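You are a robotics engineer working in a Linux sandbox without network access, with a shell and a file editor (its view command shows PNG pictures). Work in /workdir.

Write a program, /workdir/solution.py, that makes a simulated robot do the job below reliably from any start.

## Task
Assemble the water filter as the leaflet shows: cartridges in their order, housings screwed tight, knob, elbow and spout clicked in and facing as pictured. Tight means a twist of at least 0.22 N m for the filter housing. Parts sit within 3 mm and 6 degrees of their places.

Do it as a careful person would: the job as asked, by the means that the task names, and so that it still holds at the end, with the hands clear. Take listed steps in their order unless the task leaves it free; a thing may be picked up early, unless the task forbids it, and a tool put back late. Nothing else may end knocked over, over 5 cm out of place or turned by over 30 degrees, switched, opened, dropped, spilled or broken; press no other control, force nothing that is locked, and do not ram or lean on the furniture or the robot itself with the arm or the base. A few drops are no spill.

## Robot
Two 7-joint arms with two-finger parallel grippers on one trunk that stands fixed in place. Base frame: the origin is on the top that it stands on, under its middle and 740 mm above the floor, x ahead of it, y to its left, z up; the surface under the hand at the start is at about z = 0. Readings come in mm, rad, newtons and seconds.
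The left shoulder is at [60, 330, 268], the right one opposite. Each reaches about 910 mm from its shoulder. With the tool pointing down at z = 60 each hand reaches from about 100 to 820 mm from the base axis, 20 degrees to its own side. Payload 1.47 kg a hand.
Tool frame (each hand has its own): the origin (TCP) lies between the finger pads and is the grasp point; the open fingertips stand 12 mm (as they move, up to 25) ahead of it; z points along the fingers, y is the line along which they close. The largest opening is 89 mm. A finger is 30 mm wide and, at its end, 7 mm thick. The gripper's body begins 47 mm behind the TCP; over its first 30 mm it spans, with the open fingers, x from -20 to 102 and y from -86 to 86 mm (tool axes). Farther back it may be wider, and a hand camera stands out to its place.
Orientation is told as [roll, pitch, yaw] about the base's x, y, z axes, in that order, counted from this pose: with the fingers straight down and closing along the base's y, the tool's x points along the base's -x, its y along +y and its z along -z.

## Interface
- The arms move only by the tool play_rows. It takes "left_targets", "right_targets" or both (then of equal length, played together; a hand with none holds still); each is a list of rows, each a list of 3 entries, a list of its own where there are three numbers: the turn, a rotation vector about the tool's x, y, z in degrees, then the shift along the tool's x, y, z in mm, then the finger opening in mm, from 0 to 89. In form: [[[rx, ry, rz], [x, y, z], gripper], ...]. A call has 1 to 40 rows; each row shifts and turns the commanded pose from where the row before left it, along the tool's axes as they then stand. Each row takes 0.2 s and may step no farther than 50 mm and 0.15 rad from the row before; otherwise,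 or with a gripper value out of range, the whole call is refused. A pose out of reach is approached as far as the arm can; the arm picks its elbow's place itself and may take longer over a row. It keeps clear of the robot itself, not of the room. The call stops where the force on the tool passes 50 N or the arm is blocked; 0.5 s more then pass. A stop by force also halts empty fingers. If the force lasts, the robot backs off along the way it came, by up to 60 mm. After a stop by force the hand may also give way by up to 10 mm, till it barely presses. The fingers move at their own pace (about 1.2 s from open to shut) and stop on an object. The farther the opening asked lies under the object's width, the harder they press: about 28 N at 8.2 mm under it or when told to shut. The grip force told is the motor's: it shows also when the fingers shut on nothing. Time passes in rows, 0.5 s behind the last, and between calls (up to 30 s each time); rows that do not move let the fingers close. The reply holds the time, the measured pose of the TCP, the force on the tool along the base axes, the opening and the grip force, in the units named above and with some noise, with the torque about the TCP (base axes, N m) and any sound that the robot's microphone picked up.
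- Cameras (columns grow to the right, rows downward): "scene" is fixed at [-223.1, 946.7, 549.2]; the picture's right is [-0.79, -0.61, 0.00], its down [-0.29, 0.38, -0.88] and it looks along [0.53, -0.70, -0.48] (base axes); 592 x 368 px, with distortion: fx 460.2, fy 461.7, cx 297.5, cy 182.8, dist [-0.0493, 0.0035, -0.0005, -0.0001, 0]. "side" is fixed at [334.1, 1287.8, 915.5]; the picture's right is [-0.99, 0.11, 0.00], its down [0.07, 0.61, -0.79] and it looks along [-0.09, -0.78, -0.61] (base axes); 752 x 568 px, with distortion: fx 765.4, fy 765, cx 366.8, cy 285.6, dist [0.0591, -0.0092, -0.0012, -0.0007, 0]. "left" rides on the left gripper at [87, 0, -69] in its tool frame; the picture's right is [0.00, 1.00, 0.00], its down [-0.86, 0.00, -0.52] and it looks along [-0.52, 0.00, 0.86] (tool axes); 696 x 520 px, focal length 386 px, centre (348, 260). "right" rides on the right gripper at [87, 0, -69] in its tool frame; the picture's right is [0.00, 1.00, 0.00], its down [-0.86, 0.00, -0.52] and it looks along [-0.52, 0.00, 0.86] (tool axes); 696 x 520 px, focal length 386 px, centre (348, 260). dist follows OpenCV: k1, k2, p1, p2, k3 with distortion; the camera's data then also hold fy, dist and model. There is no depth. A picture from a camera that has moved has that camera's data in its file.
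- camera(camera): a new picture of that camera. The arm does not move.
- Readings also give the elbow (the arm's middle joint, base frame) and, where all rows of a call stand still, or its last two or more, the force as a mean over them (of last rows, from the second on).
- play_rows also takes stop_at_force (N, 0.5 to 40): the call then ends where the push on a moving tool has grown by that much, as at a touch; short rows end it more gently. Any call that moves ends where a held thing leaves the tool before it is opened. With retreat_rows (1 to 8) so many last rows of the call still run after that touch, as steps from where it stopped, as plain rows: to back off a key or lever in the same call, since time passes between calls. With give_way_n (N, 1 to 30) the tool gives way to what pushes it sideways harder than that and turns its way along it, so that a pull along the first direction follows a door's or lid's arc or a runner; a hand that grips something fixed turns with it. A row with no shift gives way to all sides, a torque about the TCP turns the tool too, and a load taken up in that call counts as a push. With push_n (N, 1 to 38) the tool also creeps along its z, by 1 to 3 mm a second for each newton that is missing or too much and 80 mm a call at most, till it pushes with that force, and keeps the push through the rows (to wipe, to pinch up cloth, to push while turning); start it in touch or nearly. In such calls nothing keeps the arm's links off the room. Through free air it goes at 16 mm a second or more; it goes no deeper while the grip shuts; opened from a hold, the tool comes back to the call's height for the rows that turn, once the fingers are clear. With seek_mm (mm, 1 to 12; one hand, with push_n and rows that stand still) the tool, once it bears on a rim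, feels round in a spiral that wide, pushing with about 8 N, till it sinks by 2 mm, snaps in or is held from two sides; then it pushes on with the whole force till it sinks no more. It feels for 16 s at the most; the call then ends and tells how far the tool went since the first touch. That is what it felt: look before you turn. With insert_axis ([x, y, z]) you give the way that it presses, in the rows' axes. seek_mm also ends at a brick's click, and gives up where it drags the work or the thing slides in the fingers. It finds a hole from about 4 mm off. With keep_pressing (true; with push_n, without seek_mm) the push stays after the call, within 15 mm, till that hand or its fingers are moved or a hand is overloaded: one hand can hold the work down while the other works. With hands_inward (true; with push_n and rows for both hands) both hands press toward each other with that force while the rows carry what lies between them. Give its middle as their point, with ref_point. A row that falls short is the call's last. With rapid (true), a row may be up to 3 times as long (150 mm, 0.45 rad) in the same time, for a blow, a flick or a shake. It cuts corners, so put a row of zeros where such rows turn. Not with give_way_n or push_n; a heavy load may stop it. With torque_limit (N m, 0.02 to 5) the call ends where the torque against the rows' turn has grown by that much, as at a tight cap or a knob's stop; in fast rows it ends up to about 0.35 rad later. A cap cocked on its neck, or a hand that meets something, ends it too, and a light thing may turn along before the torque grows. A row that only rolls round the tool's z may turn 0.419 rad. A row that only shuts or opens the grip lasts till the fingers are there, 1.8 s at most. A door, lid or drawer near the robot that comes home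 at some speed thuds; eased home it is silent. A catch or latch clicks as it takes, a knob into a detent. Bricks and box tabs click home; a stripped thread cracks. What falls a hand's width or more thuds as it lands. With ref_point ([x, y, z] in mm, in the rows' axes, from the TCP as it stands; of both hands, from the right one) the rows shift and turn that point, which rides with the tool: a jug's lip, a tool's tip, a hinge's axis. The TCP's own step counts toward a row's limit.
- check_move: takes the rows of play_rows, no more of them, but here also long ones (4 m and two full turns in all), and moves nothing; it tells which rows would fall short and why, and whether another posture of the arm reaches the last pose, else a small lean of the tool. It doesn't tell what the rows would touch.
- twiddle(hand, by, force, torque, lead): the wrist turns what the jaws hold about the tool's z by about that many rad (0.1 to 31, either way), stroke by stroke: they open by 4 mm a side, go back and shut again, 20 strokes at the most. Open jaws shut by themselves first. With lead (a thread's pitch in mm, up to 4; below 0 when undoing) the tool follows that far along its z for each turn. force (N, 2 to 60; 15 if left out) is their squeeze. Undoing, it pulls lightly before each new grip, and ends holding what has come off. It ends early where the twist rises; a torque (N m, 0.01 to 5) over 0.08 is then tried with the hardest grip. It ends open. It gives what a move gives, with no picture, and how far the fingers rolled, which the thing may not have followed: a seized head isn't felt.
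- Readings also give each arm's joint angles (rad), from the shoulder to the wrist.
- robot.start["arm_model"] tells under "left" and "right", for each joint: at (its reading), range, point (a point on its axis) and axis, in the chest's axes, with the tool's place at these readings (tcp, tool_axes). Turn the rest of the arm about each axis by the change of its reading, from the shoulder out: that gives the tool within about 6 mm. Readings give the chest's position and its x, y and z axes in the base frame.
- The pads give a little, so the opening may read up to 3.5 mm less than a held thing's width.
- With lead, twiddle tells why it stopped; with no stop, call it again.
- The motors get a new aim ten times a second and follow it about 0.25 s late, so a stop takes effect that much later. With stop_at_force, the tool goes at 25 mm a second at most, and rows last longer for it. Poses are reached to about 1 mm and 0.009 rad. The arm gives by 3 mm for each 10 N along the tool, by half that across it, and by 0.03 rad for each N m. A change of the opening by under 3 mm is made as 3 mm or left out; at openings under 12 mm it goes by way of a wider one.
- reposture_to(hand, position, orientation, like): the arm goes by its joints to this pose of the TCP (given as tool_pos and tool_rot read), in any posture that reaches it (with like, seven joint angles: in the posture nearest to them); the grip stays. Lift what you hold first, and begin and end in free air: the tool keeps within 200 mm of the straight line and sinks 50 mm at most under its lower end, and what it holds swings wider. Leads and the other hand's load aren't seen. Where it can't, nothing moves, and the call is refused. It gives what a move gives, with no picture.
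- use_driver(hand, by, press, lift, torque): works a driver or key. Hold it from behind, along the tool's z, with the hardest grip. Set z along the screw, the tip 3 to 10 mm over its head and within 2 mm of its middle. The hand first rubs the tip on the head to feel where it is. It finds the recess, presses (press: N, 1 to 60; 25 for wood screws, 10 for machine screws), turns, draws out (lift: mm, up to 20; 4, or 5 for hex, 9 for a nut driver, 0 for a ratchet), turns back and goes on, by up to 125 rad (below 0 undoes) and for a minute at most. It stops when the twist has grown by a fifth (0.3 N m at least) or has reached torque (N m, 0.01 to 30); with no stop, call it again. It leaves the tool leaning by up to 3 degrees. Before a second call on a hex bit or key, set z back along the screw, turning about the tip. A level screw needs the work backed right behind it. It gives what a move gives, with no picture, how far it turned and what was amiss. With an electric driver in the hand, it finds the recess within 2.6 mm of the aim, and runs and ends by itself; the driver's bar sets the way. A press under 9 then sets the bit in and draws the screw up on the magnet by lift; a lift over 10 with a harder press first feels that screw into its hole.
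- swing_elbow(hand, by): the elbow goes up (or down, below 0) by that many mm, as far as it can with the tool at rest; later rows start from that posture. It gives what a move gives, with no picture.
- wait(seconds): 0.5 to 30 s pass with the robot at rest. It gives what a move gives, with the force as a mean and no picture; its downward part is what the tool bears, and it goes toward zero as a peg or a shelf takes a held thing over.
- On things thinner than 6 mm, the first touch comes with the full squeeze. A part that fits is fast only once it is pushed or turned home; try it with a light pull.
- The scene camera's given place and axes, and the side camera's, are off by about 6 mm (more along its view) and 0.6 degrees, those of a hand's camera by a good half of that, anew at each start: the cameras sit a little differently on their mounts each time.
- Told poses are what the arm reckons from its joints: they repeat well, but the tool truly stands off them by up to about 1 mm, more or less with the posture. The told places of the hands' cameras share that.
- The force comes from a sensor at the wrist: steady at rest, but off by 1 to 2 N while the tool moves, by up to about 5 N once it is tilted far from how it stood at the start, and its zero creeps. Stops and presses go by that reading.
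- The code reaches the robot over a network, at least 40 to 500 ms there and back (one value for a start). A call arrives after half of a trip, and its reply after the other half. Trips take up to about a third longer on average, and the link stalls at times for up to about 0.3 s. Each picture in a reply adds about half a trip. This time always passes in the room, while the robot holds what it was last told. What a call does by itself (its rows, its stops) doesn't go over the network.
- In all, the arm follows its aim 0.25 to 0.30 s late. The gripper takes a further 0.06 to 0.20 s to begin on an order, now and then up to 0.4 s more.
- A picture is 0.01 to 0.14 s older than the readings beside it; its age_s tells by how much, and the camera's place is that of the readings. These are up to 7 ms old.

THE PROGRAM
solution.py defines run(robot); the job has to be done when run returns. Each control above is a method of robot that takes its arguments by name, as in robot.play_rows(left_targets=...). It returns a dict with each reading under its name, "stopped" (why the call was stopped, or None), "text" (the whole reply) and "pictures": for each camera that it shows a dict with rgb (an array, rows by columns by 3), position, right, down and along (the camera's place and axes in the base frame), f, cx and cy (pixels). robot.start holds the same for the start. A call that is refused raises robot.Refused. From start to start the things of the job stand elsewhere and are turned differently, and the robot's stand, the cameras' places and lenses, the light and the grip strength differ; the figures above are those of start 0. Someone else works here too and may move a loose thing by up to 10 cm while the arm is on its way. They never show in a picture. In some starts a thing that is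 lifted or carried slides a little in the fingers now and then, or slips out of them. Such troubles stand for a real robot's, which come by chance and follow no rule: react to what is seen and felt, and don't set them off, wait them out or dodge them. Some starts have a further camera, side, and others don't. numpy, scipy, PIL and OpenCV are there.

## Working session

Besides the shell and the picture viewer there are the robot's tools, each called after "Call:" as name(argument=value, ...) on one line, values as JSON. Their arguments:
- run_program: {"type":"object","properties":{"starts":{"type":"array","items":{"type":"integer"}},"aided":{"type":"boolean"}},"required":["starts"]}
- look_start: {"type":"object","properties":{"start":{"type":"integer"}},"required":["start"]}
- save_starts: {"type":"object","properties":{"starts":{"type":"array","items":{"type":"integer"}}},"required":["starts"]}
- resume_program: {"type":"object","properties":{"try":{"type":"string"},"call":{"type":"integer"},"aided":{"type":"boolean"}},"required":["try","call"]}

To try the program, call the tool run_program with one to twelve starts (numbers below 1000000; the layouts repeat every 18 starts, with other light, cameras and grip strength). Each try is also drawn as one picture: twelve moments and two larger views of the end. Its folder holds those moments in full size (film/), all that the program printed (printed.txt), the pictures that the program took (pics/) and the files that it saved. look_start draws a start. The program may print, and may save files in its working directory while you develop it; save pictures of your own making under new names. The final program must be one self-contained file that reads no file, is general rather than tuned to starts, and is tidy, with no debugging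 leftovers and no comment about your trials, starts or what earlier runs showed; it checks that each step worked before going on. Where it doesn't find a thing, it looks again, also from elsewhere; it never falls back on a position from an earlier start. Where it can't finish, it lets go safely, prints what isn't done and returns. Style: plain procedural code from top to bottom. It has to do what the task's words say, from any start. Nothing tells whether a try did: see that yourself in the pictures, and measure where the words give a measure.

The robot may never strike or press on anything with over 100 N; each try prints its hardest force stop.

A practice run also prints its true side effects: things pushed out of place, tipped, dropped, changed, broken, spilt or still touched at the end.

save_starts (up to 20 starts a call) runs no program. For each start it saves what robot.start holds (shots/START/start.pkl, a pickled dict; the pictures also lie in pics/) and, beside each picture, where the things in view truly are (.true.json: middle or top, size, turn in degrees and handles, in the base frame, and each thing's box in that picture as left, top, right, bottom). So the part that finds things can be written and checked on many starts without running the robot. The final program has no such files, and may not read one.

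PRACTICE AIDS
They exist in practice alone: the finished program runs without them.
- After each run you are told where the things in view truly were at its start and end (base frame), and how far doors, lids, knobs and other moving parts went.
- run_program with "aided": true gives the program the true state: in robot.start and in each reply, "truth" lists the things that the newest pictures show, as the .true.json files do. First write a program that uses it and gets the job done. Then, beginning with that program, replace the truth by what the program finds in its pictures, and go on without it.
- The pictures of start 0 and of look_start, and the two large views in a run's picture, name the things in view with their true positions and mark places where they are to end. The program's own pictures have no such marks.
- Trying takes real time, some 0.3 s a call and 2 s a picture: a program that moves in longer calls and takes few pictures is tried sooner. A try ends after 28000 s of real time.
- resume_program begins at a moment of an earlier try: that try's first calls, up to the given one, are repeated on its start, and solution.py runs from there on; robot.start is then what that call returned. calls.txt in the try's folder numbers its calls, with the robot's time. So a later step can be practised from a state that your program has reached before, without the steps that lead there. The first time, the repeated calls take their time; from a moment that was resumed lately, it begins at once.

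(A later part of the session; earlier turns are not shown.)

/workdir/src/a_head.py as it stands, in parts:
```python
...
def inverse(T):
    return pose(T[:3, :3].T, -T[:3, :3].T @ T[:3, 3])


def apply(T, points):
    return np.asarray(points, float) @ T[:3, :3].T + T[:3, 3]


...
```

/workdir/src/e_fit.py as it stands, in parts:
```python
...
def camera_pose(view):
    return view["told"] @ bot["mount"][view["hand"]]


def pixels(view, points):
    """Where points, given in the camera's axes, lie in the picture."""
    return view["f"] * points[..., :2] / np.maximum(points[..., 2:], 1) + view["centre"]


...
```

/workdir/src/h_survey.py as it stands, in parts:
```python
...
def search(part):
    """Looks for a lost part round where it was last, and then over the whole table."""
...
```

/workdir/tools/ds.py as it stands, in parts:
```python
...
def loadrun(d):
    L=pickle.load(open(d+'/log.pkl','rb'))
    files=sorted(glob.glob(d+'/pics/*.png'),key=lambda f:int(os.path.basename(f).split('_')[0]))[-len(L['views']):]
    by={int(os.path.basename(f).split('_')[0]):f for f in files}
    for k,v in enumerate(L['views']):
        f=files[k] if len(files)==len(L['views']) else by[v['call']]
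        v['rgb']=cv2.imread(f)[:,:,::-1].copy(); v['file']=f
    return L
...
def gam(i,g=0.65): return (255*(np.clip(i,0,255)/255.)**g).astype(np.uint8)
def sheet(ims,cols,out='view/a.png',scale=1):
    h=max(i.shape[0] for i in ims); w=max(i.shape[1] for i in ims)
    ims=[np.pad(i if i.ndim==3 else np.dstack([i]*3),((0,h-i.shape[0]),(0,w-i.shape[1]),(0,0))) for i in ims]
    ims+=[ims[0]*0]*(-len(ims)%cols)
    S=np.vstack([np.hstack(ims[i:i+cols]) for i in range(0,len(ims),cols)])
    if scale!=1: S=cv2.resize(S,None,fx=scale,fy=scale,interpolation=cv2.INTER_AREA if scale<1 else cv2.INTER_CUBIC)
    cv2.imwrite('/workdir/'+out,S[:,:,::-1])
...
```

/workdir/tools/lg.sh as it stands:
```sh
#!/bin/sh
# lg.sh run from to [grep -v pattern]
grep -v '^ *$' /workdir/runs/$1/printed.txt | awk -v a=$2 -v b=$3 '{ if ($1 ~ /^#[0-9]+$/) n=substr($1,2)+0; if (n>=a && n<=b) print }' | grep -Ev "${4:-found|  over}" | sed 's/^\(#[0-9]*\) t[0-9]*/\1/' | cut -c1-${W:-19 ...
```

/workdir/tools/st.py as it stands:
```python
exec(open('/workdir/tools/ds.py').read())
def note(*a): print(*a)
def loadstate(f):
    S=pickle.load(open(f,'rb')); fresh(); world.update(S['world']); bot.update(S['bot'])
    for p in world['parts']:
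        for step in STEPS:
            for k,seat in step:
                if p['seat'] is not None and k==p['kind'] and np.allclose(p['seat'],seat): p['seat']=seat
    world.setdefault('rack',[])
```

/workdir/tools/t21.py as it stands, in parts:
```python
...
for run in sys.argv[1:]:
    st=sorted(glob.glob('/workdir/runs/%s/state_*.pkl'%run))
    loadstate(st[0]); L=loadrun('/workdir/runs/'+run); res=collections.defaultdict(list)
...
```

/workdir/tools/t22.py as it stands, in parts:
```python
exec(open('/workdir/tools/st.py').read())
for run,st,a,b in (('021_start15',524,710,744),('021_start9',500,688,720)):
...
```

Call:
run_program(starts=[0,1,2,3,4,5,6,7,8,10,11,12], aided=true)

```text
start 0: the program ran to its end; ended at 437 s after 258 calls; force stops 0; side effects: none; picture: runs/025_start0/film.png
truly, at the start (base frame, mm): filter base middle [245.0, 195.0, 29.0], turned -90.0 degrees; sealing ring middle [87.0, 475.0, 13.0], turned 89.0 degrees; sediment cartridge middle [324.0, 412.0, 43.0], turned 39.0 degrees; cartridge cap middle [412.0, 353.0, 6.0], turned 79.0 degrees; sealing ring middle [170.0, 474.0, 13.0], turned 89.0 degrees; carbon cartridge middle [420.0, 601.0, 43.0], turned -13.0 degrees; cartridge cap middle [135.0, 229.0, 6.0], turned -2.0 degrees; sealing ring middle [253.0, 473.0, 13.0], turned 89.0 degrees; mineral cartridge middle [16.0, 472.0, 43.0], turned 65.0 degrees; cartridge cap middle [387.0, 287.0, 6.0], turned -178.0 degrees; drip cup middle [366.0, 12.0, 10.0], turned 165.0 degrees; filter housing middle [416.0, 147.0, 26.0], turned 124.0 degrees; filter housing middle [488.0, -121.0, 26.0], turned -112.0 degrees; filter housing middle [71.0, -108.0, 26.0], turned -42.0 degrees; filter spout middle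 [327.0, -146.0, 88.0], turned -94.0 degrees; inlet elbow middle [353.0, 134.0, 8.0], turned 112.0 degrees
truly, at the end (base frame, mm): filter base middle [245.0, 195.0, 29.0], turned -90.0 degrees; sealing ring middle [265.0, 130.0, 34.0], turned -30.0 degrees; sediment cartridge middle [265.0, 295.0, 75.0], turned 24.0 degrees; cartridge cap middle [412.0, 353.0, 6.0], turned 79.0 degrees; sealing ring middle [266.0, 212.0, 34.0], turned 1.0 degrees; carbon cartridge middle [420.0, 601.0, 43.0], turned -13.0 degrees; cartridge cap middle [135.0, 229.0, 6.0], turned -2.0 degrees; sealing ring middle [266.0, 295.0, 43.0], turned 46.0 degrees; mineral cartridge middle [16.0, 472.0, 43.0], turned 65.0 degrees; cartridge cap middle [387.0, 287.0, 6.0], turned -178.0 degrees; drip cup middle [366.0, 12.0, 10.0], turned 165.0 degrees; filter housing middle [379.0, 226.0, 25.0], turned 35.0 degrees; filter housing middle [488.0, -121.0, 26.0], turned -112.0 degrees; filter housing middle [71.0, -108.0, 26.0], turned -42.0 degrees; filter spout middle [327.0, -146.0, 88.0], turned -94.0 degrees; inlet elbow middle [538.0, 545.0, 8.0], turned -120.0 degrees

start 1: the program ran to its end; ended at 406 s after 250 calls; force stops 0; side effects: none; picture: runs/025_start1/film.png
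truly, at the start (base frame, mm): filter base middle [302.0, 160.0, 29.0], turned -91.0 degrees; sealing ring middle [232.0, 532.0, 13.0], turned 87.0 degrees; sediment cartridge middle [414.0, 609.0, 43.0], turned -152.0 degrees; cartridge cap middle [275.0, 447.0, 6.0], turned 5.0 degrees; sealing ring middle [314.0, 527.0, 13.0], turned 87.0 degrees; carbon cartridge middle [109.0, 579.0, 43.0], turned 180.0 degrees; cartridge cap middle [418.0, 293.0, 6.0], turned 28.0 degrees; sealing ring middle [397.0, 523.0, 13.0], turned 87.0 degrees; mineral cartridge middle [509.0, 577.0, 43.0], turned 22.0 degrees; cartridge cap middle [440.0, 198.0, 6.0], turned 170.0 degrees; drip cup middle [451.0, 0.0, 10.0], turned -112.0 degrees; filter housing middle [147.0, 150.0, 26.0], turned -138.0 degrees; filter housing middle [182.0, -125.0, 26.0], turned 166.0 degrees; filter housing middle [460.0, 112.0, 26.0], turned -2.0 degrees; filter spout middle [379.0, -109.0, 88.0], turned -81.0 degrees; inlet elbow middle [149.0, 8.0, 8.0], turned 21.0 degrees
truly, at the end (base frame, mm): filter base middle [302.0, 160.0, 29.0], turned -91.0 degrees; sealing ring middle [322.0, 96.0, 34.0], turned -47.0 degrees; sediment cartridge middle [323.0, 260.0, 75.0], turned 163.0 degrees; cartridge cap middle [275.0, 447.0, 6.0], turned 5.0 degrees; sealing ring middle [322.0, 177.0, 34.0], turned 37.0 degrees; carbon cartridge middle [109.0, 579.0, 43.0], turned 180.0 degrees; cartridge cap middle [418.0, 293.0, 6.0], turned 28.0 degrees; sealing ring middle [324.0, 259.0, 34.0], turned 75.0 degrees; mineral cartridge middle [509.0, 577.0, 43.0], turned 22.0 degrees; cartridge cap middle [516.0, -111.0, 6.0], turned 143.0 degrees; drip cup middle [451.0, 0.0, 10.0], turned -112.0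 degrees; filter housing middle [147.0, 150.0, 26.0], turned -138.0 degrees; filter housing middle [182.0, -125.0, 26.0], turned 166.0 degrees; filter housing middle [460.0, 112.0, 26.0], turned -2.0 degrees; filter spout middle [379.0, -109.0, 88.0], turned -81.0 degrees; inlet elbow middle [149.0, 8.0, 8.0], turned 21.0 degrees

start 2: the program ran to its end; ended at 1636 s after 817 calls; force stops 0; side effects: none; picture: runs/025_start2/film.png
truly, at the start (base frame, mm): filter base middle [298.0, 52.0, 29.0], turned -92.0 degrees; sealing ring middle [360.0, 333.0, 13.0], turned 99.0 degrees; sediment cartridge middle [213.0, 412.0, 43.0], turned 33.0 degrees; cartridge cap middle [427.0, 102.0, 6.0], turned 121.0 degrees; sealing ring middle [442.0, 346.0, 13.0], turned 99.0 degrees; carbon cartridge middle [493.0, 119.0, 43.0], turned -7.0 degrees; cartridge cap middle [134.0, 240.0, 6.0], turned 120.0 degrees; sealing ring middle [524.0, 359.0, 13.0], turned 99.0 degrees; mineral cartridge middle [499.0, 426.0, 43.0], turned 30.0 degrees; cartridge cap middle [450.0, -26.0, 6.0], turned 116.0 degrees; drip cup middle [415.0, -118.0, 10.0], turned 170.0 degrees; filter housing middle [119.0, -67.0, 26.0], turned 140.0 degrees; filter housing middle [150.0, -220.0, 26.0], turned 78.0 degrees; filter housing middle [480.0, -217.0, 26.0], turned -165.0 degrees; filter spout middle [373.0, -277.0, 88.0], turned -90.0 degrees; inlet elbow middle [389.0, -336.0, 8.0], turned 152.0 degrees
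truly, at the end (base frame, mm): filter base middle [297.0, 50.0, 29.0], turned -92.0 degrees; sealing ring middle [319.0, 67.0, 34.0], turned 58.0 degrees; sediment cartridge middle [321.0, 150.0, 75.0], turned -58.0 degrees; cartridge cap middle [318.0, 68.0, 117.0], turned -132.0 degrees; sealing ring middle [321.0, 151.0, 34.0], turned 77.0 degrees; carbon cartridge middle [318.0, 68.0, 75.0], turned 67.0 degrees; cartridge cap middle [316.0, -14.0, 117.0], turned 146.0 degrees; sealing ring middle [316.0, -13.0, 34.0], turned -27.0 degrees; mineral cartridge middle [315.0, -14.0, 75.0], turned -33.0 degrees; cartridge cap middle [321.0, 151.0, 117.0], turned 129.0 degrees; drip cup middle [265.0, -86.0, 42.0], turned 158.0 degrees; filter housing middle [315.0, -14.0, 86.0], turned -167.0 degrees; filter housing middle [320.0, 150.0, 86.0], turned 105.0 degrees; filter housing middle [318.0, 68.0, 86.0], turned -103.0 degrees; filter spout middle [299.0, -88.0, 112.0], turned -91.0 degrees; inlet elbow middle [272.0, 212.0, 54.0], turned -92.0 degrees

start 3: the program ran to its end; ended at 573 s after 297 calls; force stops 0; side effects: none; picture: runs/025_start3/film.png
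truly, at the start (base frame, mm): filter base middle [308.0, 50.0, 29.0], turned -93.0 degrees; sealing ring middle [286.0, 349.0, 13.0], turned 100.0 degrees; sediment cartridge middle [191.0, 109.0, 43.0], turned 131.0 degrees; cartridge cap middle [466.0, 277.0, 6.0], turned 158.0 degrees; sealing ring middle [368.0, 364.0, 13.0], turned 100.0 degrees; carbon cartridge middle [570.0, 323.0, 43.0], turned 116.0 degrees; cartridge cap middle [148.0, 219.0, 6.0], turned -50.0 degrees; sealing ring middle [450.0, 378.0, 13.0], turned 100.0 degrees; mineral cartridge middle [190.0, 371.0, 43.0], turned -171.0 degrees; cartridge cap middle [169.0, 5.0, 6.0], turned 105.0 degrees; drip cup middle [196.0, -85.0, 10.0], turned 101.0 degrees; filter housing middle [311.0, -200.0, 26.0], turned -44.0 degrees; filter housing middle [496.0, -269.0, 26.0], turned -79.0 degrees; filter housing middle [468.0, -41.0, 26.0], turned 47.0 degrees; filter spout middle [300.0, -313.0, 88.0], turned -93.0 degrees; inlet elbow middle [380.0, -162.0, 8.0], turned -103.0 degrees
truly, at the end (base frame, mm): filter base middle [308.0, 50.0, 29.0], turned -93.0 degrees; sealing ring middle [324.0, -14.0, 34.0], turned -87.0 degrees; sediment cartridge middle [334.0, 149.0, 75.0], turned 143.0 degrees; cartridge cap middle [466.0, 277.0, 6.0], turned 158.0 degrees; sealing ring middle [335.0, 149.0, 34.0], turned 69.0 degrees; carbon cartridge middle [570.0, 323.0, 43.0], turned 116.0 degrees; cartridge cap middle [148.0, 219.0, 6.0], turned -50.0 degrees; sealing ring middle [329.0, 66.0, 34.0], turned 40.0 degrees; mineral cartridge middle [190.0, 371.0, 43.0], turned -171.0 degrees; cartridge cap middle [169.0, 5.0, 6.0], turned 105.0 degrees; drip cup middle [119.0, -142.0, 10.0],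 turned 175.0 degrees; filter housing middle [311.0, -200.0, 26.0], turned -44.0 degrees; filter housing middle [496.0, -269.0, 26.0], turned -79.0 degrees; filter housing middle [459.0, -123.0, 26.0], turned -121.0 degrees; filter spout middle [300.0, -313.0, 88.0], turned -93.0 degrees; inlet elbow middle [380.0, -162.0, 8.0], turned -103.0 degrees

start 4: the program ran to its end; ended at 358 s after 215 calls; force stops 0; side effects: none; picture: runs/025_start4/film.png
truly, at the start (base frame, mm): filter base middle [271.0, -71.0, 29.0], turned -93.0 degrees; sealing ring middle [210.0, 187.0, 13.0], turned 93.0 degrees; sediment cartridge middle [497.0, 265.0, 43.0], turned -51.0 degrees; cartridge cap middle [385.0, 281.0, 6.0], turned 173.0 degrees; sealing ring middle [292.0, 192.0, 13.0], turned 93.0 degrees; carbon cartridge middle [146.0, 44.0, 43.0], turned 162.0 degrees; cartridge cap middle [463.0, 168.0, 6.0], turned -142.0 degrees; sealing ring middle [375.0, 197.0, 13.0], turned 93.0 degrees; mineral cartridge middle [127.0, 134.0, 43.0], turned -131.0 degrees; cartridge cap middle [261.0, -333.0, 6.0], turned -40.0 degrees; drip cup middle [137.0, -77.0, 10.0], turned -127.0 degrees; filter housing middle [40.0, -209.0, 26.0], turned 34.0 degrees; filter housing middle [424.0, -93.0, 26.0], turned -24.0 degrees; filter housing middle [349.0, -350.0, 26.0], turned 91.0 degrees; filter spout middle [288.0, -452.0, 88.0], turned -94.0 degrees; inlet elbow middle [421.0, -244.0, 8.0], turned -36.0 degrees
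truly, at the end (base frame, mm): filter base middle [271.0, -71.0, 29.0], turned -93.0 degrees; sealing ring middle [287.0, -136.0, 34.0], turned -31.0 degrees; sediment cartridge middle [296.0, 28.0, 75.0], turned -85.0 degrees; cartridge cap middle [385.0, 281.0, 6.0], turned 173.0 degrees; sealing ring middle [291.0, -54.0, 34.0], turned 70.0 degrees; carbon cartridge middle [146.0, 44.0, 43.0], turned 162.0 degrees; cartridge cap middle [463.0, 168.0, 6.0], turned -142.0 degrees; sealing ring middle [296.0, 27.0, 34.0], turned 91.0 degrees; mineral cartridge middle [127.0, 134.0, 43.0], turned -131.0 degrees; cartridge cap middle [261.0, -333.0, 6.0], turned -40.0 degrees; drip cup middle [137.0, -77.0, 10.0], turned -127.0 degrees; filter housing middle [40.0, -209.0, 26.0], turned 34.0 degrees; filter housing middle [424.0, -93.0, 26.0], turned -24.0 degrees; filter housing middle [349.0, -350.0, 26.0], turned 91.0 degrees; filter spout middle [288.0, -452.0, 88.0], turned -94.0 degrees; inlet elbow middle [421.0, -244.0, 8.0], turned -36.0 degrees

start 5: the program ran to its end; ended at 1257 s after 554 calls; force stops 0; side effects: none; picture: runs/025_start5/film.png
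truly, at the start (base frame, mm): filter base middle [285.0, 207.0, 29.0], turned -89.0 degrees; sealing ring middle [186.0, 480.0, 13.0], turned 82.0 degrees; sediment cartridge middle [161.0, 248.0, 43.0], turned 72.0 degrees; cartridge cap middle [401.0, 76.0, 6.0], turned 146.0 degrees; sealing ring middle [268.0, 469.0, 13.0], turned 82.0 degrees; carbon cartridge middle [535.0, 460.0, 43.0], turned 158.0 degrees; cartridge cap middle [440.0, 247.0, 6.0], turned 2.0 degrees; sealing ring middle [350.0, 458.0, 13.0], turned 82.0 degrees; mineral cartridge middle [403.0, 354.0, 43.0], turned 16.0 degrees; cartridge cap middle [474.0, 349.0, 6.0], turned -158.0 degrees; drip cup middle [474.0, 180.0, 10.0], turned 54.0 degrees; filter housing middle [448.0, -21.0, 26.0], turned 88.0 degrees; filter housing middle [342.0, -13.0, 50.0], turned 81.0 degrees; filter housing middle [137.0, 54.0, 26.0], turned 77.0 degrees; filter spout middle [395.0, -132.0, 88.0], turned -83.0 degrees; inlet elbow middle [194.0, -126.0, 8.0], turned 61.0 degrees
truly, at the end (base frame, mm): filter base middle [284.0, 208.0, 29.0], turned -89.0 degrees; sealing ring middle [305.0, 145.0, 34.0], turned -1.0 degrees; sediment cartridge middle [302.0, 308.0, 75.0], turned 40.0 degrees; cartridge cap middle [306.0, 144.0, 117.0], turned -138.0 degrees; sealing ring middle [304.0, 226.0, 34.0], turned 21.0 degrees; carbon cartridge middle [304.0, 226.0, 75.0], turned 83.0 degrees; cartridge cap middle [302.0, 308.0, 117.0], turned 2.0 degrees; sealing ring middle [304.0, 309.0, 34.0], turned 149.0 degrees; mineral cartridge middle [306.0, 144.0, 75.0], turned -27.0 degrees; cartridge cap middle [304.0, 225.0, 117.0], turned -95.0 degrees; drip cup middle [474.0, 180.0, 10.0], turned 54.0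 degrees; filter housing middle [304.0, 226.0, 86.0], turned -125.0 degrees; filter housing middle [303.0, 308.0, 86.0], turned -27.0 degrees; filter housing middle [305.0, 144.0, 86.0], turned 29.0 degrees; filter spout middle [395.0, -132.0, 88.0], turned -83.0 degrees; inlet elbow middle [194.0, -126.0, 8.0], turned 61.0 degrees

start 6: the program ran to its end; ended at 275 s after 150 calls; force stops 0; side effects: none; picture: runs/025_start6/film.png
truly, at the start (base frame, mm): filter base middle [322.0, 6.0, 29.0], turned -93.0 degrees; sealing ring middle [156.0, 373.0, 13.0], turned 84.0 degrees; sediment cartridge middle [40.0, 162.0, 43.0], turned -22.0 degrees; cartridge cap middle [429.0, 325.0, 6.0], turned 21.0 degrees; sealing ring middle [239.0, 364.0, 13.0], turned 84.0 degrees; carbon cartridge middle [401.0, 460.0, 43.0], turned 155.0 degrees; cartridge cap middle [195.0, 230.0, 6.0], turned 51.0 degrees; sealing ring middle [321.0, 355.0, 13.0], turned 84.0 degrees; mineral cartridge middle [468.0, 175.0, 43.0], turned 99.0 degrees; cartridge cap middle [485.0, 60.0, 6.0], turned 27.0 degrees; drip cup middle [101.0, -70.0, 10.0], turned 43.0 degrees; filter housing middle [539.0, -237.0, 26.0], turned 88.0 degrees; filter housing middle [170.0, 104.0, 26.0], turned -98.0 degrees; filter housing middle [480.0, -49.0, 26.0], turned -86.0 degrees; filter spout middle [359.0, -282.0, 88.0], turned -98.0 degrees; inlet elbow middle [181.0, -88.0, 8.0], turned -26.0 degrees
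truly, at the end (base frame, mm): filter base middle [322.0, 6.0, 29.0], turned -93.0 degrees; sealing ring middle [155.0, 374.0, 13.0], turned 84.0 degrees; sediment cartridge middle [40.0, 162.0, 43.0], turned -22.0 degrees; cartridge cap middle [429.0, 325.0, 6.0], turned 21.0 degrees; sealing ring middle [342.0, 24.0, 34.0], turned -130.0 degrees; carbon cartridge middle [401.0, 460.0, 43.0], turned 155.0 degrees; cartridge cap middle [536.0, 416.0, 6.0], turned 21.0 degrees; sealing ring middle [347.0, 106.0, 34.0], turned 9.0 degrees; mineral cartridge middle [468.0, 175.0, 43.0], turned 99.0 degrees; cartridge cap middle [485.0, 60.0, 6.0], turned 27.0 degrees; drip cup middle [101.0, -70.0, 10.0], turned 43.0 degrees; filter housing middle [539.0, -237.0, 26.0], turned 88.0 degrees; filter housing middle [170.0, 104.0, 26.0], turned -98.0 degrees; filter housing middle [480.0, -49.0, 26.0], turned -86.0 degrees; filter spout middle [359.0, -282.0, 88.0], turned -98.0 degrees; inlet elbow middle [181.0, -88.0, 8.0], turned -26.0 degrees

start 7: the program ran to its end; ended at 622 s after 348 calls; force stops 0; side effects: none; picture: runs/025_start7/film.png
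truly, at the start (base frame, mm): filter base middle [295.0, 345.0, 29.0], turned -90.0 degrees; sealing ring middle [205.0, 642.0, 13.0], turned 90.0 degrees; sediment cartridge middle [446.0, 728.0, 43.0], turned -179.0 degrees; cartridge cap middle [533.0, 674.0, 6.0], turned -86.0 degrees; sealing ring middle [288.0, 642.0, 13.0], turned 90.0 degrees; carbon cartridge middle [109.0, 670.0, 43.0], turned -136.0 degrees; cartridge cap middle [181.0, 476.0, 6.0], turned -28.0 degrees; sealing ring middle [371.0, 642.0, 13.0], turned 90.0 degrees; mineral cartridge middle [347.0, 756.0, 43.0], turned -53.0 degrees; cartridge cap middle [449.0, 546.0, 6.0], turned 1.0 degrees; drip cup middle [169.0, 185.0, 10.0], turned 87.0 degrees; filter housing middle [128.0, -22.0, 26.0], turned 133.0 degrees; filter housing middle [54.0, 175.0, 26.0], turned 134.0 degrees; filter housing middle [439.0, 396.0, 26.0], turned -31.0 degrees; filter spout middle [388.0, 88.0, 88.0], turned -77.0 degrees; inlet elbow middle [481.0, 123.0, 8.0], turned 45.0 degrees
truly, at the end (base frame, mm): filter base middle [295.0, 345.0, 29.0], turned -90.0 degrees; sealing ring middle [316.0, 363.0, 34.0], turned 103.0 degrees; sediment cartridge middle [449.0, 729.0, 43.0], turned -175.0 degrees; cartridge cap middle [533.0, 674.0, 6.0], turned -86.0 degrees; sealing ring middle [315.0, 445.0, 34.0], turned 60.0 degrees; carbon cartridge middle [109.0, 670.0, 43.0], turned -136.0 degrees; cartridge cap middle [132.0, 455.0, 6.0], turned 2.0 degrees; sealing ring middle [315.0, 281.0, 34.0], turned 50.0 degrees; mineral cartridge middle [347.0, 756.0, 43.0], turned -53.0 degrees; cartridge cap middle [449.0, 546.0, 6.0], turned 1.0 degrees; drip cup middle [169.0, 185.0, 10.0], turned 87.0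 degrees; filter housing middle [128.0, -22.0, 26.0], turned 133.0 degrees; filter housing middle [54.0, 175.0, 26.0], turned 134.0 degrees; filter housing middle [91.0, 560.0, 25.0], turned 104.0 degrees; filter spout middle [388.0, 88.0, 88.0], turned -77.0 degrees; inlet elbow middle [481.0, 123.0, 8.0], turned 45.0 degrees

start 8: the program ran to its end; ended at 696 s after 348 calls; force stops 0; side effects: none; picture: runs/025_start8/film.png
truly, at the start (base frame, mm): filter base middle [304.0, 216.0, 29.0], turned -91.0 degrees; sealing ring middle [148.0, 505.0, 13.0], turned 129.0 degrees; sediment cartridge middle [515.0, 578.0, 43.0], turned -24.0 degrees; cartridge cap middle [362.0, 462.0, 6.0], turned -27.0 degrees; sealing ring middle [213.0, 557.0, 13.0], turned 129.0 degrees; carbon cartridge middle [114.0, 432.0, 43.0], turned 26.0 degrees; cartridge cap middle [435.0, 437.0, 6.0], turned 72.0 degrees; sealing ring middle [277.0, 609.0, 13.0], turned 129.0 degrees; mineral cartridge middle [408.0, 327.0, 43.0], turned -177.0 degrees; cartridge cap middle [186.0, 279.0, 6.0], turned 76.0 degrees; drip cup middle [463.0, 63.0, 10.0], turned 4.0 degrees; filter housing middle [85.0, 114.0, 26.0], turned -92.0 degrees; filter housing middle [442.0, 209.0, 26.0], turned -161.0 degrees; filter housing middle [487.0, -71.0, 26.0], turned -55.0 degrees; filter spout middle [371.0, -91.0, 88.0], turned -92.0 degrees; inlet elbow middle [182.0, 130.0, 8.0], turned -60.0 degrees
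truly, at the end (base frame, mm): filter base middle [304.0, 216.0, 29.0], turned -91.0 degrees; sealing ring middle [324.0, 151.0, 34.0], turned -20.0 degrees; sediment cartridge middle [326.0, 315.0, 75.0], turned -55.0 degrees; cartridge cap middle [317.0, 505.0, 6.0], turned -27.0 degrees; sealing ring middle [324.0, 234.0, 34.0], turned 58.0 degrees; carbon cartridge middle [114.0, 432.0, 43.0], turned 26.0 degrees; cartridge cap middle [435.0, 437.0, 6.0], turned 72.0 degrees; sealing ring middle [326.0, 317.0, 34.0], turned 112.0 degrees; mineral cartridge middle [437.0, 564.0, 43.0], turned -177.0 degrees; cartridge cap middle [97.0, 625.0, 6.0], turned -148.0 degrees; drip cup middle [463.0, 63.0, 10.0], turned 4.0 degrees; filter housing middle [85.0, 114.0, 26.0], turned -92.0 degrees; filter housing middle [595.0, 585.0, 26.0], turned 150.0 degrees; filter housing middle [487.0, -71.0, 26.0], turned -55.0 degrees; filter spout middle [371.0, -91.0, 88.0], turned -92.0 degrees; inlet elbow middle [177.0, 7.0, 8.0], turned -15.0 degrees

start 10: the program ran to its end; ended at 456 s after 241 calls; force stops 0; side effects: none; picture: runs/025_start10/film.png
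truly, at the start (base frame, mm): filter base middle [312.0, 169.0, 29.0], turned -92.0 degrees; sealing ring middle [281.0, 432.0, 13.0], turned 74.0 degrees; sediment cartridge middle [533.0, 526.0, 43.0], turned -157.0 degrees; cartridge cap middle [458.0, 226.0, 6.0], turned -105.0 degrees; sealing ring middle [361.0, 410.0, 13.0], turned 74.0 degrees; carbon cartridge middle [159.0, 344.0, 43.0], turned -61.0 degrees; cartridge cap middle [116.0, 167.0, 6.0], turned 21.0 degrees; sealing ring middle [441.0, 387.0, 13.0], turned 74.0 degrees; mineral cartridge middle [190.0, 412.0, 43.0], turned 135.0 degrees; cartridge cap middle [151.0, 51.0, 6.0], turned 0.0 degrees; drip cup middle [483.0, -120.0, 10.0], turned 12.0 degrees; filter housing middle [431.0, 86.0, 26.0], turned 76.0 degrees; filter housing middle [572.0, -178.0, 26.0], turned -108.0 degrees; filter housing middle [147.0, -134.0, 26.0], turned 20.0 degrees; filter spout middle [373.0, -177.0, 88.0], turned -90.0 degrees; inlet elbow middle [152.0, 44.0, 19.0], turned -162.0 degrees
truly, at the end (base frame, mm): filter base middle [312.0, 169.0, 29.0], turned -92.0 degrees; sealing ring middle [329.0, 105.0, 34.0], turned -77.0 degrees; sediment cartridge middle [336.0, 269.0, 75.0], turned -157.0 degrees; cartridge cap middle [458.0, 226.0, 6.0], turned -105.0 degrees; sealing ring middle [335.0, 268.0, 34.0], turned 45.0 degrees; carbon cartridge middle [159.0, 344.0, 43.0], turned -61.0 degrees; cartridge cap middle [116.0, 167.0, 6.0], turned 21.0 degrees; sealing ring middle [333.0, 188.0, 34.0], turned 72.0 degrees; mineral cartridge middle [190.0, 412.0, 43.0], turned 135.0 degrees; cartridge cap middle [151.0, 51.0, 6.0], turned 0.0 degrees; drip cup middle [483.0, -120.0, 10.0], turned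 12.0 degrees; filter housing middle [431.0, 86.0, 26.0], turned 76.0 degrees; filter housing middle [572.0, -178.0, 26.0], turned -108.0 degrees; filter housing middle [147.0, -134.0, 26.0], turned 20.0 degrees; filter spout middle [373.0, -177.0, 88.0], turned -90.0 degrees; inlet elbow middle [152.0, 44.0, 19.0], turned -162.0 degrees

start 11: the program ran to its end; ended at 1794 s after 795 calls; force stops 0; side effects: none; picture: runs/025_start11/film.png
truly, at the start (base frame, mm): filter base middle [295.0, 95.0, 29.0], turned -90.0 degrees; sealing ring middle [156.0, 435.0, 13.0], turned 53.0 degrees; sediment cartridge middle [413.0, 53.0, 43.0], turned -79.0 degrees; cartridge cap middle [490.0, 324.0, 6.0], turned 115.0 degrees; sealing ring middle [222.0, 385.0, 13.0], turned 53.0 degrees; carbon cartridge middle [382.0, 498.0, 43.0], turned 58.0 degrees; cartridge cap middle [429.0, 239.0, 6.0], turned -56.0 degrees; sealing ring middle [289.0, 335.0, 13.0], turned 53.0 degrees; mineral cartridge middle [178.0, 64.0, 43.0], turned -141.0 degrees; cartridge cap middle [475.0, 170.0, 6.0], turned 120.0 degrees; drip cup middle [139.0, -86.0, 10.0], turned 104.0 degrees; filter housing middle [265.0, -129.0, 26.0], turned -15.0 degrees; filter housing middle [161.0, -11.0, 26.0], turned -8.0 degrees; filter housing middle [450.0, -36.0, 26.0], turned -174.0 degrees; filter spout middle [373.0, -210.0, 88.0], turned -93.0 degrees; inlet elbow middle [336.0, -273.0, 8.0], turned 0.0 degrees
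truly, at the end (base frame, mm): filter base middle [294.0, 95.0, 29.0], turned -90.0 degrees; sealing ring middle [315.0, 114.0, 34.0], turned -161.0 degrees; sediment cartridge middle [314.0, 196.0, 75.0], turned -81.0 degrees; cartridge cap middle [314.0, 113.0, 117.0], turned 70.0 degrees; sealing ring middle [315.0, 32.0, 34.0], turned -177.0 degrees; carbon cartridge middle [314.0, 113.0, 75.0], turned -3.0 degrees; cartridge cap middle [314.0, 196.0, 117.0], turned -76.0 degrees; sealing ring middle [314.0, 197.0, 34.0], turned 0.0 degrees; mineral cartridge middle [315.0, 32.0, 75.0], turned -141.0 degrees; cartridge cap middle [314.0, 31.0, 117.0], turned -136.0 degrees; drip cup middle [266.0, -43.0, 42.0], turned 29.0 degrees; filter housing middle [314.0, 31.0, 86.0], turned 32.0 degrees; filter housing middle [314.0, 113.0, 86.0], turned -50.0 degrees; filter housing middle [314.0, 195.0, 86.0], turned 129.0 degrees; filter spout middle [301.0, -43.0, 112.0], turned -90.0 degrees; inlet elbow middle [264.0, 256.0, 54.0], turned -90.0 degrees

start 12: the program ran to its end; ended at 1803 s after 863 calls; force stops 0; side effects: none; picture: runs/025_start12/film.png
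truly, at the start (base frame, mm): filter base middle [316.0, 177.0, 29.0], turned -89.0 degrees; sealing ring middle [269.0, 470.0, 13.0], turned 99.0 degrees; sediment cartridge middle [520.0, 510.0, 43.0], turned -100.0 degrees; cartridge cap middle [138.0, 482.0, 6.0], turned 76.0 degrees; sealing ring middle [350.0, 484.0, 13.0], turned 99.0 degrees; carbon cartridge middle [495.0, 116.0, 43.0], turned -152.0 degrees; cartridge cap middle [457.0, 219.0, 6.0], turned 178.0 degrees; sealing ring middle [432.0, 497.0, 13.0], turned 99.0 degrees; mineral cartridge middle [432.0, 293.0, 43.0], turned -115.0 degrees; cartridge cap middle [481.0, 400.0, 6.0], turned -64.0 degrees; drip cup middle [477.0, -96.0, 10.0], turned -78.0 degrees; filter housing middle [140.0, -98.0, 26.0], turned -5.0 degrees; filter housing middle [331.0, -97.0, 26.0], turned 40.0 degrees; filter housing middle [164.0, 9.0, 26.0], turned -51.0 degrees; filter spout middle [361.0, -202.0, 88.0], turned -94.0 degrees; inlet elbow middle [475.0, -173.0, 8.0], turned -111.0 degrees
truly, at the end (base frame, mm): filter base middle [315.0, 177.0, 29.0], turned -89.0 degrees; sealing ring middle [335.0, 113.0, 34.0], turned -54.0 degrees; sediment cartridge middle [335.0, 277.0, 75.0], turned -130.0 degrees; cartridge cap middle [336.0, 113.0, 117.0], turned 31.0 degrees; sealing ring middle [335.0, 277.0, 34.0], turned 68.0 degrees; carbon cartridge middle [335.0, 195.0, 75.0], turned -120.0 degrees; cartridge cap middle [335.0, 277.0, 117.0], turned 160.0 degrees; sealing ring middle [334.0, 195.0, 34.0], turned 82.0 degrees; mineral cartridge middle [336.0, 113.0, 75.0], turned -144.0 degrees; cartridge cap middle [335.0, 194.0, 117.0], turned -80.0 degrees; drip cup middle [289.0, 39.0, 42.0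], turned -75.0 degrees; filter housing middle [334.0, 277.0, 86.0], turned 35.0 degrees; filter housing middle [336.0, 113.0, 86.0], turned -96.0 degrees; filter housing middle [335.0, 195.0, 86.0], turned -2.0 degrees; filter spout middle [323.0, 39.0, 112.0], turned -90.0 degrees; inlet elbow middle [284.0, 337.0, 54.0], turned -89.0 degrees
```

```bash
cd /workdir; cat > tools/tr.sh <<'E'
#!/bin/sh
# tr.sh run-prefix: trouble lines of each run, with the last call number
for d in /workdir/runs/$1*; do echo "== $(basename $d)"; grep -v '^ *$' $d/printed.txt | awk '{ if ($1 ~ /^#[0-9]+$/) n=$1; else printf "%s %s | ", n, substr($0,1,'${W:-70}') } END {print ""}'; done
E
chmod +x tools/tr.sh; tools/tr.sh 025
```

```text
== 025_start0
#185 the ring has left its seat | #238 no hand can get at the ring | #238 no hand can get at the ring | #238 no hand can get at the ring | #238 no hand can get at the ring | #238 no hand can get at the ring | #238 Not in place: ring, black cartridge, orange cartridge, cap, cap, cap,  | 
== 025_start1
#184 the ring has left its seat | #239 no hand can get at the ring | #239 no hand can get at the ring | #239 no hand can get at the ring | #239 no hand can get at the ring | #239 no hand can get at the ring | #239 Not in place: ring, black cartridge, orange cartridge, cap, cap, cap,  | 
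== 025_start10
#217 the left hand was stopped: out of reach | #222 the left hand was stopped: out of reach | #227 the left hand was stopped: out of reach | #232 the left hand was stopped: out of reach | #237 the left hand was stopped: out of reach | #237 Not in place: black cartridge, orange cartridge, cap, cap, cap, housin | 
== 025_start11
#141 the ring has moved | #506 the fingers met something on their way to the housing | #511 the housing has moved | #787 The water filter is assembled. | 
== 025_start12
#402 the fingers did not close on the housing | #406 the housing has moved | #635 the left hand was stopped: stopped in row 13 (left hand): the held thi | #635 the elbow slipped out of the left hand | #862 The water filter is assembled. | 
== 025_start2
#319 the fingers did not close on the cap | #328 the cap has moved | #815 The water filter is assembled. | 
== 025_start3
#174 the ring has left its seat | #186 the ring has left its seat | #234 the ring has left its seat | #289 no hand can get at the ring | #289 no hand can get at the ring | #289 no hand can get at the ring | #289 no hand can get at the ring | #289 no hand can get at the ring | #289 Not in place: ring, ring, ring, black cartridge, orange cartridge, cap | 
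== 025_start4
#172 the ring has left its seat | #214 no hand can get at the ring | #214 no hand can get at the ring | #214 no hand can get at the ring | #214 no hand can get at the ring | #214 no hand can get at the ring | #214 Not in place: ring, black cartridge, orange cartridge, cap, cap, cap,  | 
== 025_start5
#542 the left hand was stopped: out of reach | #542 the left hand was stopped: out of reach | #542 the left hand was stopped: out of reach | #542 the left hand was stopped: out of reach | #542 the left hand was stopped: out of reach | #542 Not in place: knob, cup, elbow, spout | 
== 025_start6
#141 no hand can get at the ring | #141 no hand can get at the ring | #141 no hand can get at the ring | #141 no hand can get at the ring | #141 no hand can get at the ring | #141 Not in place: ring, white cartridge, black cartridge, orange cartridge | 
== 025_start7
#201 the ring has left its seat | #210 the left hand was stopped: stopped in row 8 (left hand): the held thin | #210 the white cartridge slipped out of the left hand | #252 the ring has left its seat | #340 no hand can get at the ring | #340 no hand can get at the ring | #340 no hand can get at the ring | #340 no hand can get at the ring | #340 no hand can get at the ring | #340 Not in place: ring, ring, white cartridge, black cartridge, orange car | 
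== 025_start8
#180 the ring has left its seat | #194 the ring has left its seat | #246 the ring has left its seat | #341 no hand can get at the ring | #341 no hand can get at the ring | #341 no hand can get at the ring | #341 no hand can get at the ring | #341 no hand can get at the ring | #341 Not in place: ring, ring, ring, black cartridge, orange cartridge, cap | 
```

```bash
cd /workdir && python - <<'E'
import re,glob,collections,numpy as np
np.set_printoptions(precision=2,suppress=True,linewidth=200)
D=collections.defaultdict(list)
for f in sorted(glob.glob('runs/025*/printed.txt')):
    L=open(f).read().split('\n')
    for i,l in enumerate(L):
        m=re.search(r'seated\? (.*?) (\d+) (\S+) \[(.*?)\] (\S+) (\S+)',l)
        if m:
            mode='empty' if 'EMPTY' in L[i-1] else 'one' if m[2]=='1' else 'many'
            D[m[1].split()[-1],mode].append((float(m[3]),np.linalg.norm(np.array(m[4].split(),float)),float(m[5])))
for k in sorted(D):
    a=np.array(D[k]); print(k,len(a),'sure',np.percentile(a[:,0],[0,10,50,90,100]),'off',np.percentile(a[:,1],[50,90,100]),'tilt',np.percentile(a[:,2],[50,90,100]))
E
W=150 tools/lg.sh 025_start0 70 186 'found|  over|in hand|aim|grip|look_ag'
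```

```text
('cap', 'empty') 12 sure [0. 0. 0. 0. 0.] off [1.33 1.76 1.98] tilt [1.07 1.57 1.64]
('cap', 'many') 13 sure [0.69 0.78 0.96 0.98 0.98] off [0.73 0.91 0.94] tilt [0.43 0.74 1.17]
('cap', 'one') 12 sure [0.78 0.87 0.95 0.99 1.  ] off [0.94 1.52 2.45] tilt [0.53 0.86 0.99]
('cartridge', 'empty') 33 sure [0.   0.   0.02 0.18 0.21] off [0.58 0.86 1.25] tilt [1.1  1.76 1.99]
('cartridge', 'many') 30 sure [0.15 0.68 0.84 0.91 0.92] off [0.71 0.89 1.25] tilt [0.25 0.52 1.18]
('cartridge', 'one') 18 sure [0.72 0.77 0.89 0.93 0.95] off [0.54 0.86 1.37] tilt [0.28 0.49 0.67]
('cup', 'empty') 4 sure [0.3  0.3  0.31 0.33 0.34] off [1.44 2.26 2.42] tilt [0.27 0.58 0.67]
('cup', 'many') 7 sure [0.67 0.68 0.71 0.86 0.88] off [1.02 1.4  1.47] tilt [0.48 0.75 0.95]
('cup', 'one') 3 sure [0.74 0.76 0.84 0.87 0.88] off [0.88 1.17 1.24] tilt [1.01 1.05 1.06]
('elbow', 'empty') 3 sure [0. 0. 0. 0. 0.] off [0.91 0.94 0.95] tilt [0.26 0.28 0.29]
('elbow', 'many') 4 sure [0.   0.17 0.61 0.73 0.76] off [0.63 1.   1.12] tilt [0.32 0.91 1.13]
('elbow', 'one') 3 sure [0.68 0.69 0.75 0.77 0.77] off [0.86 0.98 1.01] tilt [0.41 0.53 0.56]
('housing', 'empty') 12 sure [0.01 0.02 0.02 0.04 0.04] off [0.73 0.86 1.06] tilt [0.86 1.21 1.28]
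('housing', 'many') 33 sure [0.56 0.59 0.65 0.69 0.71] off [0.41 0.81 0.99] tilt [0.36 0.81 1.23]
('housing', 'one') 12 sure [0.6  0.6  0.64 0.66 0.7 ] off [0.54 0.78 0.79] tilt [0.71 0.94 1.34]
('knob', 'empty') 4 sure [0.08 0.08 0.09 0.11 0.11] off [0.81 1.14 1.14] tilt [0.22 0.23 0.24]
('knob', 'many') 8 sure [0.34 0.36 0.42 0.46 0.47] off [0.54 0.97 1.34] tilt [0.38 0.64 0.7 ]
('knob', 'one') 3 sure [0.6  0.6  0.61 0.67 0.68] off [0.41 0.62 0.67] tilt [0.32 0.36 0.37]
('ring', 'empty') 18 sure [0.   0.   0.72 0.81 0.84] off [0.59 1.45 2.18] tilt [0.23 0.82 1.3 ]
('ring', 'many') 92 sure [0.37 0.71 0.8  0.86 0.88] off [2.11 3.16 3.45] tilt [0.6  1.43 1.92]
('ring', 'one') 35 sure [0.49 0.73 0.83 0.96 1.  ] off [0.83 1.56 1.98] tilt [0.45 0.71 0.84]
('spout', 'empty') 3 sure [0.12 0.13 0.15 0.16 0.16] off [0.14 0.72 0.86] tilt [0.31 0.37 0.39]
('spout', 'many') 3 sure [0.58 0.59 0.61 0.67 0.69] off [1.02 1.1  1.12] tilt [0.2  0.46 0.52]
('spout', 'one') 3 sure [0.62 0.65 0.76 0.89 0.92] off [0.37 0.41 0.42] tilt [0.56 0.58 0.58]
#78 calibrated left 0.87 [245.5 194.7 0.0] -0.00
#78 calibrated right 0.88 [245.0 194.9 0.0] 0.09
#78 == MOVE ring left seat 5.39 lean 0>0 [253.7 472.3 13.7] -> [264.9 294.9 51.0]
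#99   felt 0 [0.0 0.0 0.0] -2.13 [1.6 -0.1 -2.1]
#105 seated? ring 1 0.49 [-0.2 0.1 0.1] 0.08 0
#105 == MOVE ring left seat 5.82 lean 0>0 [170.6 473.3 13.8] -> [265.2 213.1 51.2]
#125   felt 0 [0.0 0.0 0.0] -0.91 [-0.0 0.3 -0.9]
#131 seated? ring 1 0.80 [1.4 -0.7 -0.2] 0.70 0
#131 == MOVE ring left seat 5.86 lean 0>0 [87.8 474.3 13.7] -> [265.2 130.9 51.2]
#155   felt 0 [0.0 0.0 0.0] -2.32 [0.4 -1.2 -2.3]
#161 seated? ring 1 0.90 [0.3 -0.4 -0.2] 0.58 0
#161 == INSPECT
#173 seated? ring 4 0.86 [-0.2 -0.7 -2.8] 0.66 0
#185 seated? ring 4 0.75 [-0.3 -0.6 -3.0] 0.36 0
the ring has left its seat
#185 seated? ring 4 0.37 [-0.6 0.1 2.0] 0.89 0
#185 seated? ring 4 0.84 [1.1 -1.1 -0.9] 1.08 0
#185 EMPTY
#185 seated? white cartridge 4 0.20 [-0.3 -0.4 0.3] 1.55 0
#185 EMPTY
#185 seated? black cartridge 4 0.02 [-0.8 -0.1 0.1] 1.04 0
#185 EMPTY
#185 seated? orange cartridge 4 0.00 [0.0 -0.3 -0.2] 0.88 0
#185 == MOVE white cartridge left seat 0.94 lean 0>0 [324.3 411.8 42.8] -> [265.4 294.8 32.1]
```

```bash
cd /workdir && W=150 tools/lg.sh 025_start0 79 105 'found'; cat > tools/crop.py <<'E'
# crop.py run state calls x,y,z size : crops round a point
exec(open('/workdir/tools/st.py').read())
run=sys.argv[1]; loadstate(sorted(glob.glob('/workdir/runs/%s/state_*.pkl'%run))[0]); L=loadrun('/workdir/runs/'+run)
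a,b=map(int,sys.argv[2].split('-')); P=np.array(sys.argv[3].split(','),float); half=float(sys.argv[4]) if len(sys.argv)>4 else 50
ims=[]
for v in L['views']:
    if a<=v['call']<=b:
        q=apply(inverse(camera_pose(v)),P); p=pixels(v,q); n=int(2*half*v['f']/np.linalg.norm(q))
        im=cv2.resize(gam(cv2.getRectSubPix(v['rgb'],(n,n),(float(p[0]),float(p[1]))),0.7),(330,330),interpolation=cv2.INTER_CUBIC)
        cv2.putText(im,str(v['call']),(3,20),0,0.7,(255,255,0),2); ims.append(im)
sheet(ims[:10],min(5,len(ims)))
E
python tools/crop.py 025_start0 88-105 265,295,45 55; cp view/a.png view/b.png; python tools/crop.py 025_start0 162-173 265,295,45 55; python -c "
import cv2,numpy as np
a,b=cv2.imread('/workdir/view/a.png'),cv2.imread('/workdir/view/b.png'); w=max(a.shape[1],b.shape[1])
cv2.imwrite('/workdir/view/a.png',np.vstack([np.pad(i,((0,0),(0,w-i.shape[1]),(0,0))) for i in (b,a)]))"
```

```text
#83 look_again ring 0.98 [-0.4 0.4 0.2] 0.32
#87 grip ring 8.80 [-0.8 -1.0 -0.1]
#92 in hand ring 0.77 0.77 [-0.4 -0.4 -0.2] [0.3 0.1 -0.2]
#92 aim ring [0.1 0.2 0.1] [0.3 -0.2 -0.3]
#95 in hand ring 0.74 0.74 [-0.0 0.3 0.1] [-0.0 0.1 -0.0]
#95 aim ring [-0.4 0.2 -0.1] [-0.4 0.0 -0.3]
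#98   over [0.3 -0.2 -0.3]
#99   felt 0 [0.0 0.0 0.0] -2.13 [1.6 -0.1 -2.1]
#105 seated? ring 1 0.49 [-0.2 0.1 0.1] 0.08 0
#105 == MOVE ring left seat 5.82 lean 0>0 [170.6 473.3 13.8] -> [265.2 213.1 51.2]
```

View /workdir/view/a.png

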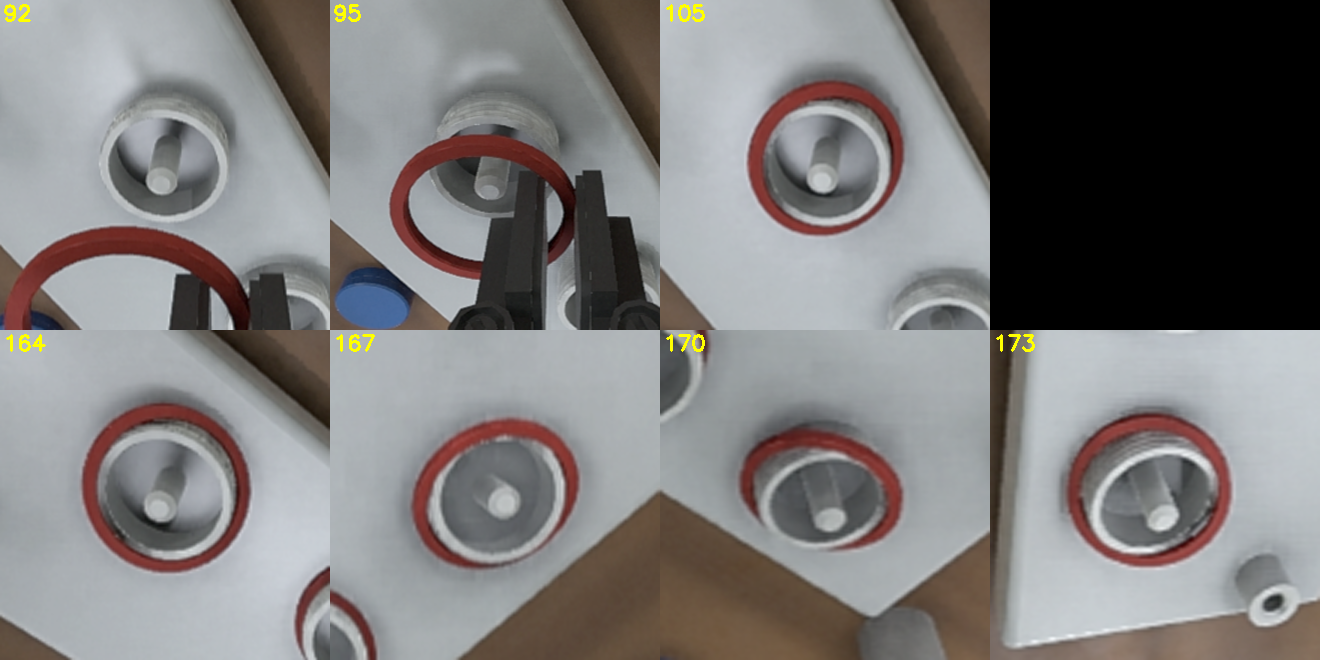

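```bash
cd /workdir && W=170 tools/lg.sh 025_start10 205 228 'found|EMPTY|seated'; echo; W=170 tools/lg.sh 025_start5 530 560 'found|EMPTY|seated'; sed -n '540,556p' runs/025_start5/calls.txt | tr '\n' ';'; echo; W=170 tools/lg.sh 025_start6 60 160 '  over|aim|in hand|grip|felt|look_ag'; grep -h "out of reach" -r runs/025_start10/printed.txt | head -2
```

```text
#207   over [-0.4 0.3 0.2]
#208   felt 0 [0.0 0.0 0.0] 1.44 [-0.6 -0.5 1.4]
#214 == MOVE black cartridge left seat 3.38 lean 30>30 [158.4 344.1 42.7] -> [332.0 186.0 32.1]
#217 look_again black cartridge 0.90 [0.2 -0.2 -0.0] 0.22
the left hand was stopped: out of reach
#220 == MOVE black cartridge left seat 3.39 lean 30>30 [158.6 343.9 42.6] -> [332.0 186.0 32.1]
#222 look_again black cartridge 0.91 [-0.0 0.1 -0.1] 0.11
the left hand was stopped: out of reach
#225 == MOVE black cartridge left seat 3.69 lean 30>30 [158.6 344.0 42.6] -> [332.0 186.0 32.1]
#227 look_again black cartridge 0.93 [-0.2 -0.3 -0.1] 0.45
the left hand was stopped: out of reach

#534 == MOVE knob left table 3.84 lean 30>30 [155.6 363.4 10.6] -> [457.2 477.6 -0.4]
#538 look_again knob 0.84 [0.4 -0.0 0.0] 0.08
#542 grip knob 25.60 [0.5 -0.0 0.3]
the left hand was stopped: out of reach
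the left hand was stopped: out of reach
the left hand was stopped: out of reach
the left hand was stopped: out of reach
the left hand was stopped: out of reach
Not in place: knob, cup, elbow, spout
#553 END
540 1238.4 s play_rows;541 1240.0 s play_rows;542 1241.5 s play_rows;543 1243.0 s play_rows;544 1244.0 s play_rows;545 1245.1 s play_rows;546 1246.1 s play_rows;547 1247.1 s play_rows;548 1248.7 s play_rows;549 1250.0 s play_rows;550 1251.2 s play_rows;551 1253.3 s play_rows;552 1255.0 s play_rows;553 1257.2 s reposture_to;
#74 calibrated left 0.89 [322.4 5.8 0.0] -2.49
#74 calibrated right 0.88 [322.1 5.6 0.0] -2.59
#74 found base [322.1 5.6 28.1]
#74 found ring [238.7 364.1 13.4]
#74 found ring [156.2 373.0 13.5]
#74 found ring [321.2 355.2 13.4]
#74 found housing [480.7 -49.1 25.8]
#74 found housing [539.0 -238.6 26.0]
#74 found housing [170.4 104.3 25.4]
#74 found orange cartridge [468.1 175.0 42.8]
#74 found black cartridge [401.4 459.3 43.0]
#74 found white cartridge [40.7 161.3 42.9]
#74 found elbow [183.1 -88.2 8.5]
#74 found cap [486.1 59.7 5.0]
#74 found cap [195.6 229.5 5.1]
#74 found cap [429.5 324.9 5.3]
#74 found knob [471.0 -190.0 10.2]
#74 found cup [100.8 -70.8 10.1]
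#74 found spout [359.5 -282.0 87.7]
#74 == MOVE ring left seat 3.68 lean 0>0 [321.2 355.2 13.4] -> [346.6 104.6 51.0]
#101 seated? ring 1 0.85 [0.9 0.2 -0.7] 0.68 0
#101 == MOVE ring left seat 5.67 lean 0>0 [238.7 364.1 13.4] -> [343.0 22.9 50.9]
#127 seated? ring 1 0.82 [-0.7 0.4 -0.1] 0.42 0
#127 == MOVE cap left table 1.81 lean 15>15 [195.6 229.5 5.1] -> [536.0 415.8 0.1]
#141 put down cap [-0.5 0.7 0.2]
no hand can get at the ring
no hand can get at the ring
no hand can get at the ring
no hand can get at the ring
no hand can get at the ring
Not in place: ring, white cartridge, black cartridge, orange cartridge, cap, cap, cap, housing, housing, housing, knob, cup, elbow, spout
#150 END
the left hand was stopped: out of reach
the left hand was stopped: out of reach
```

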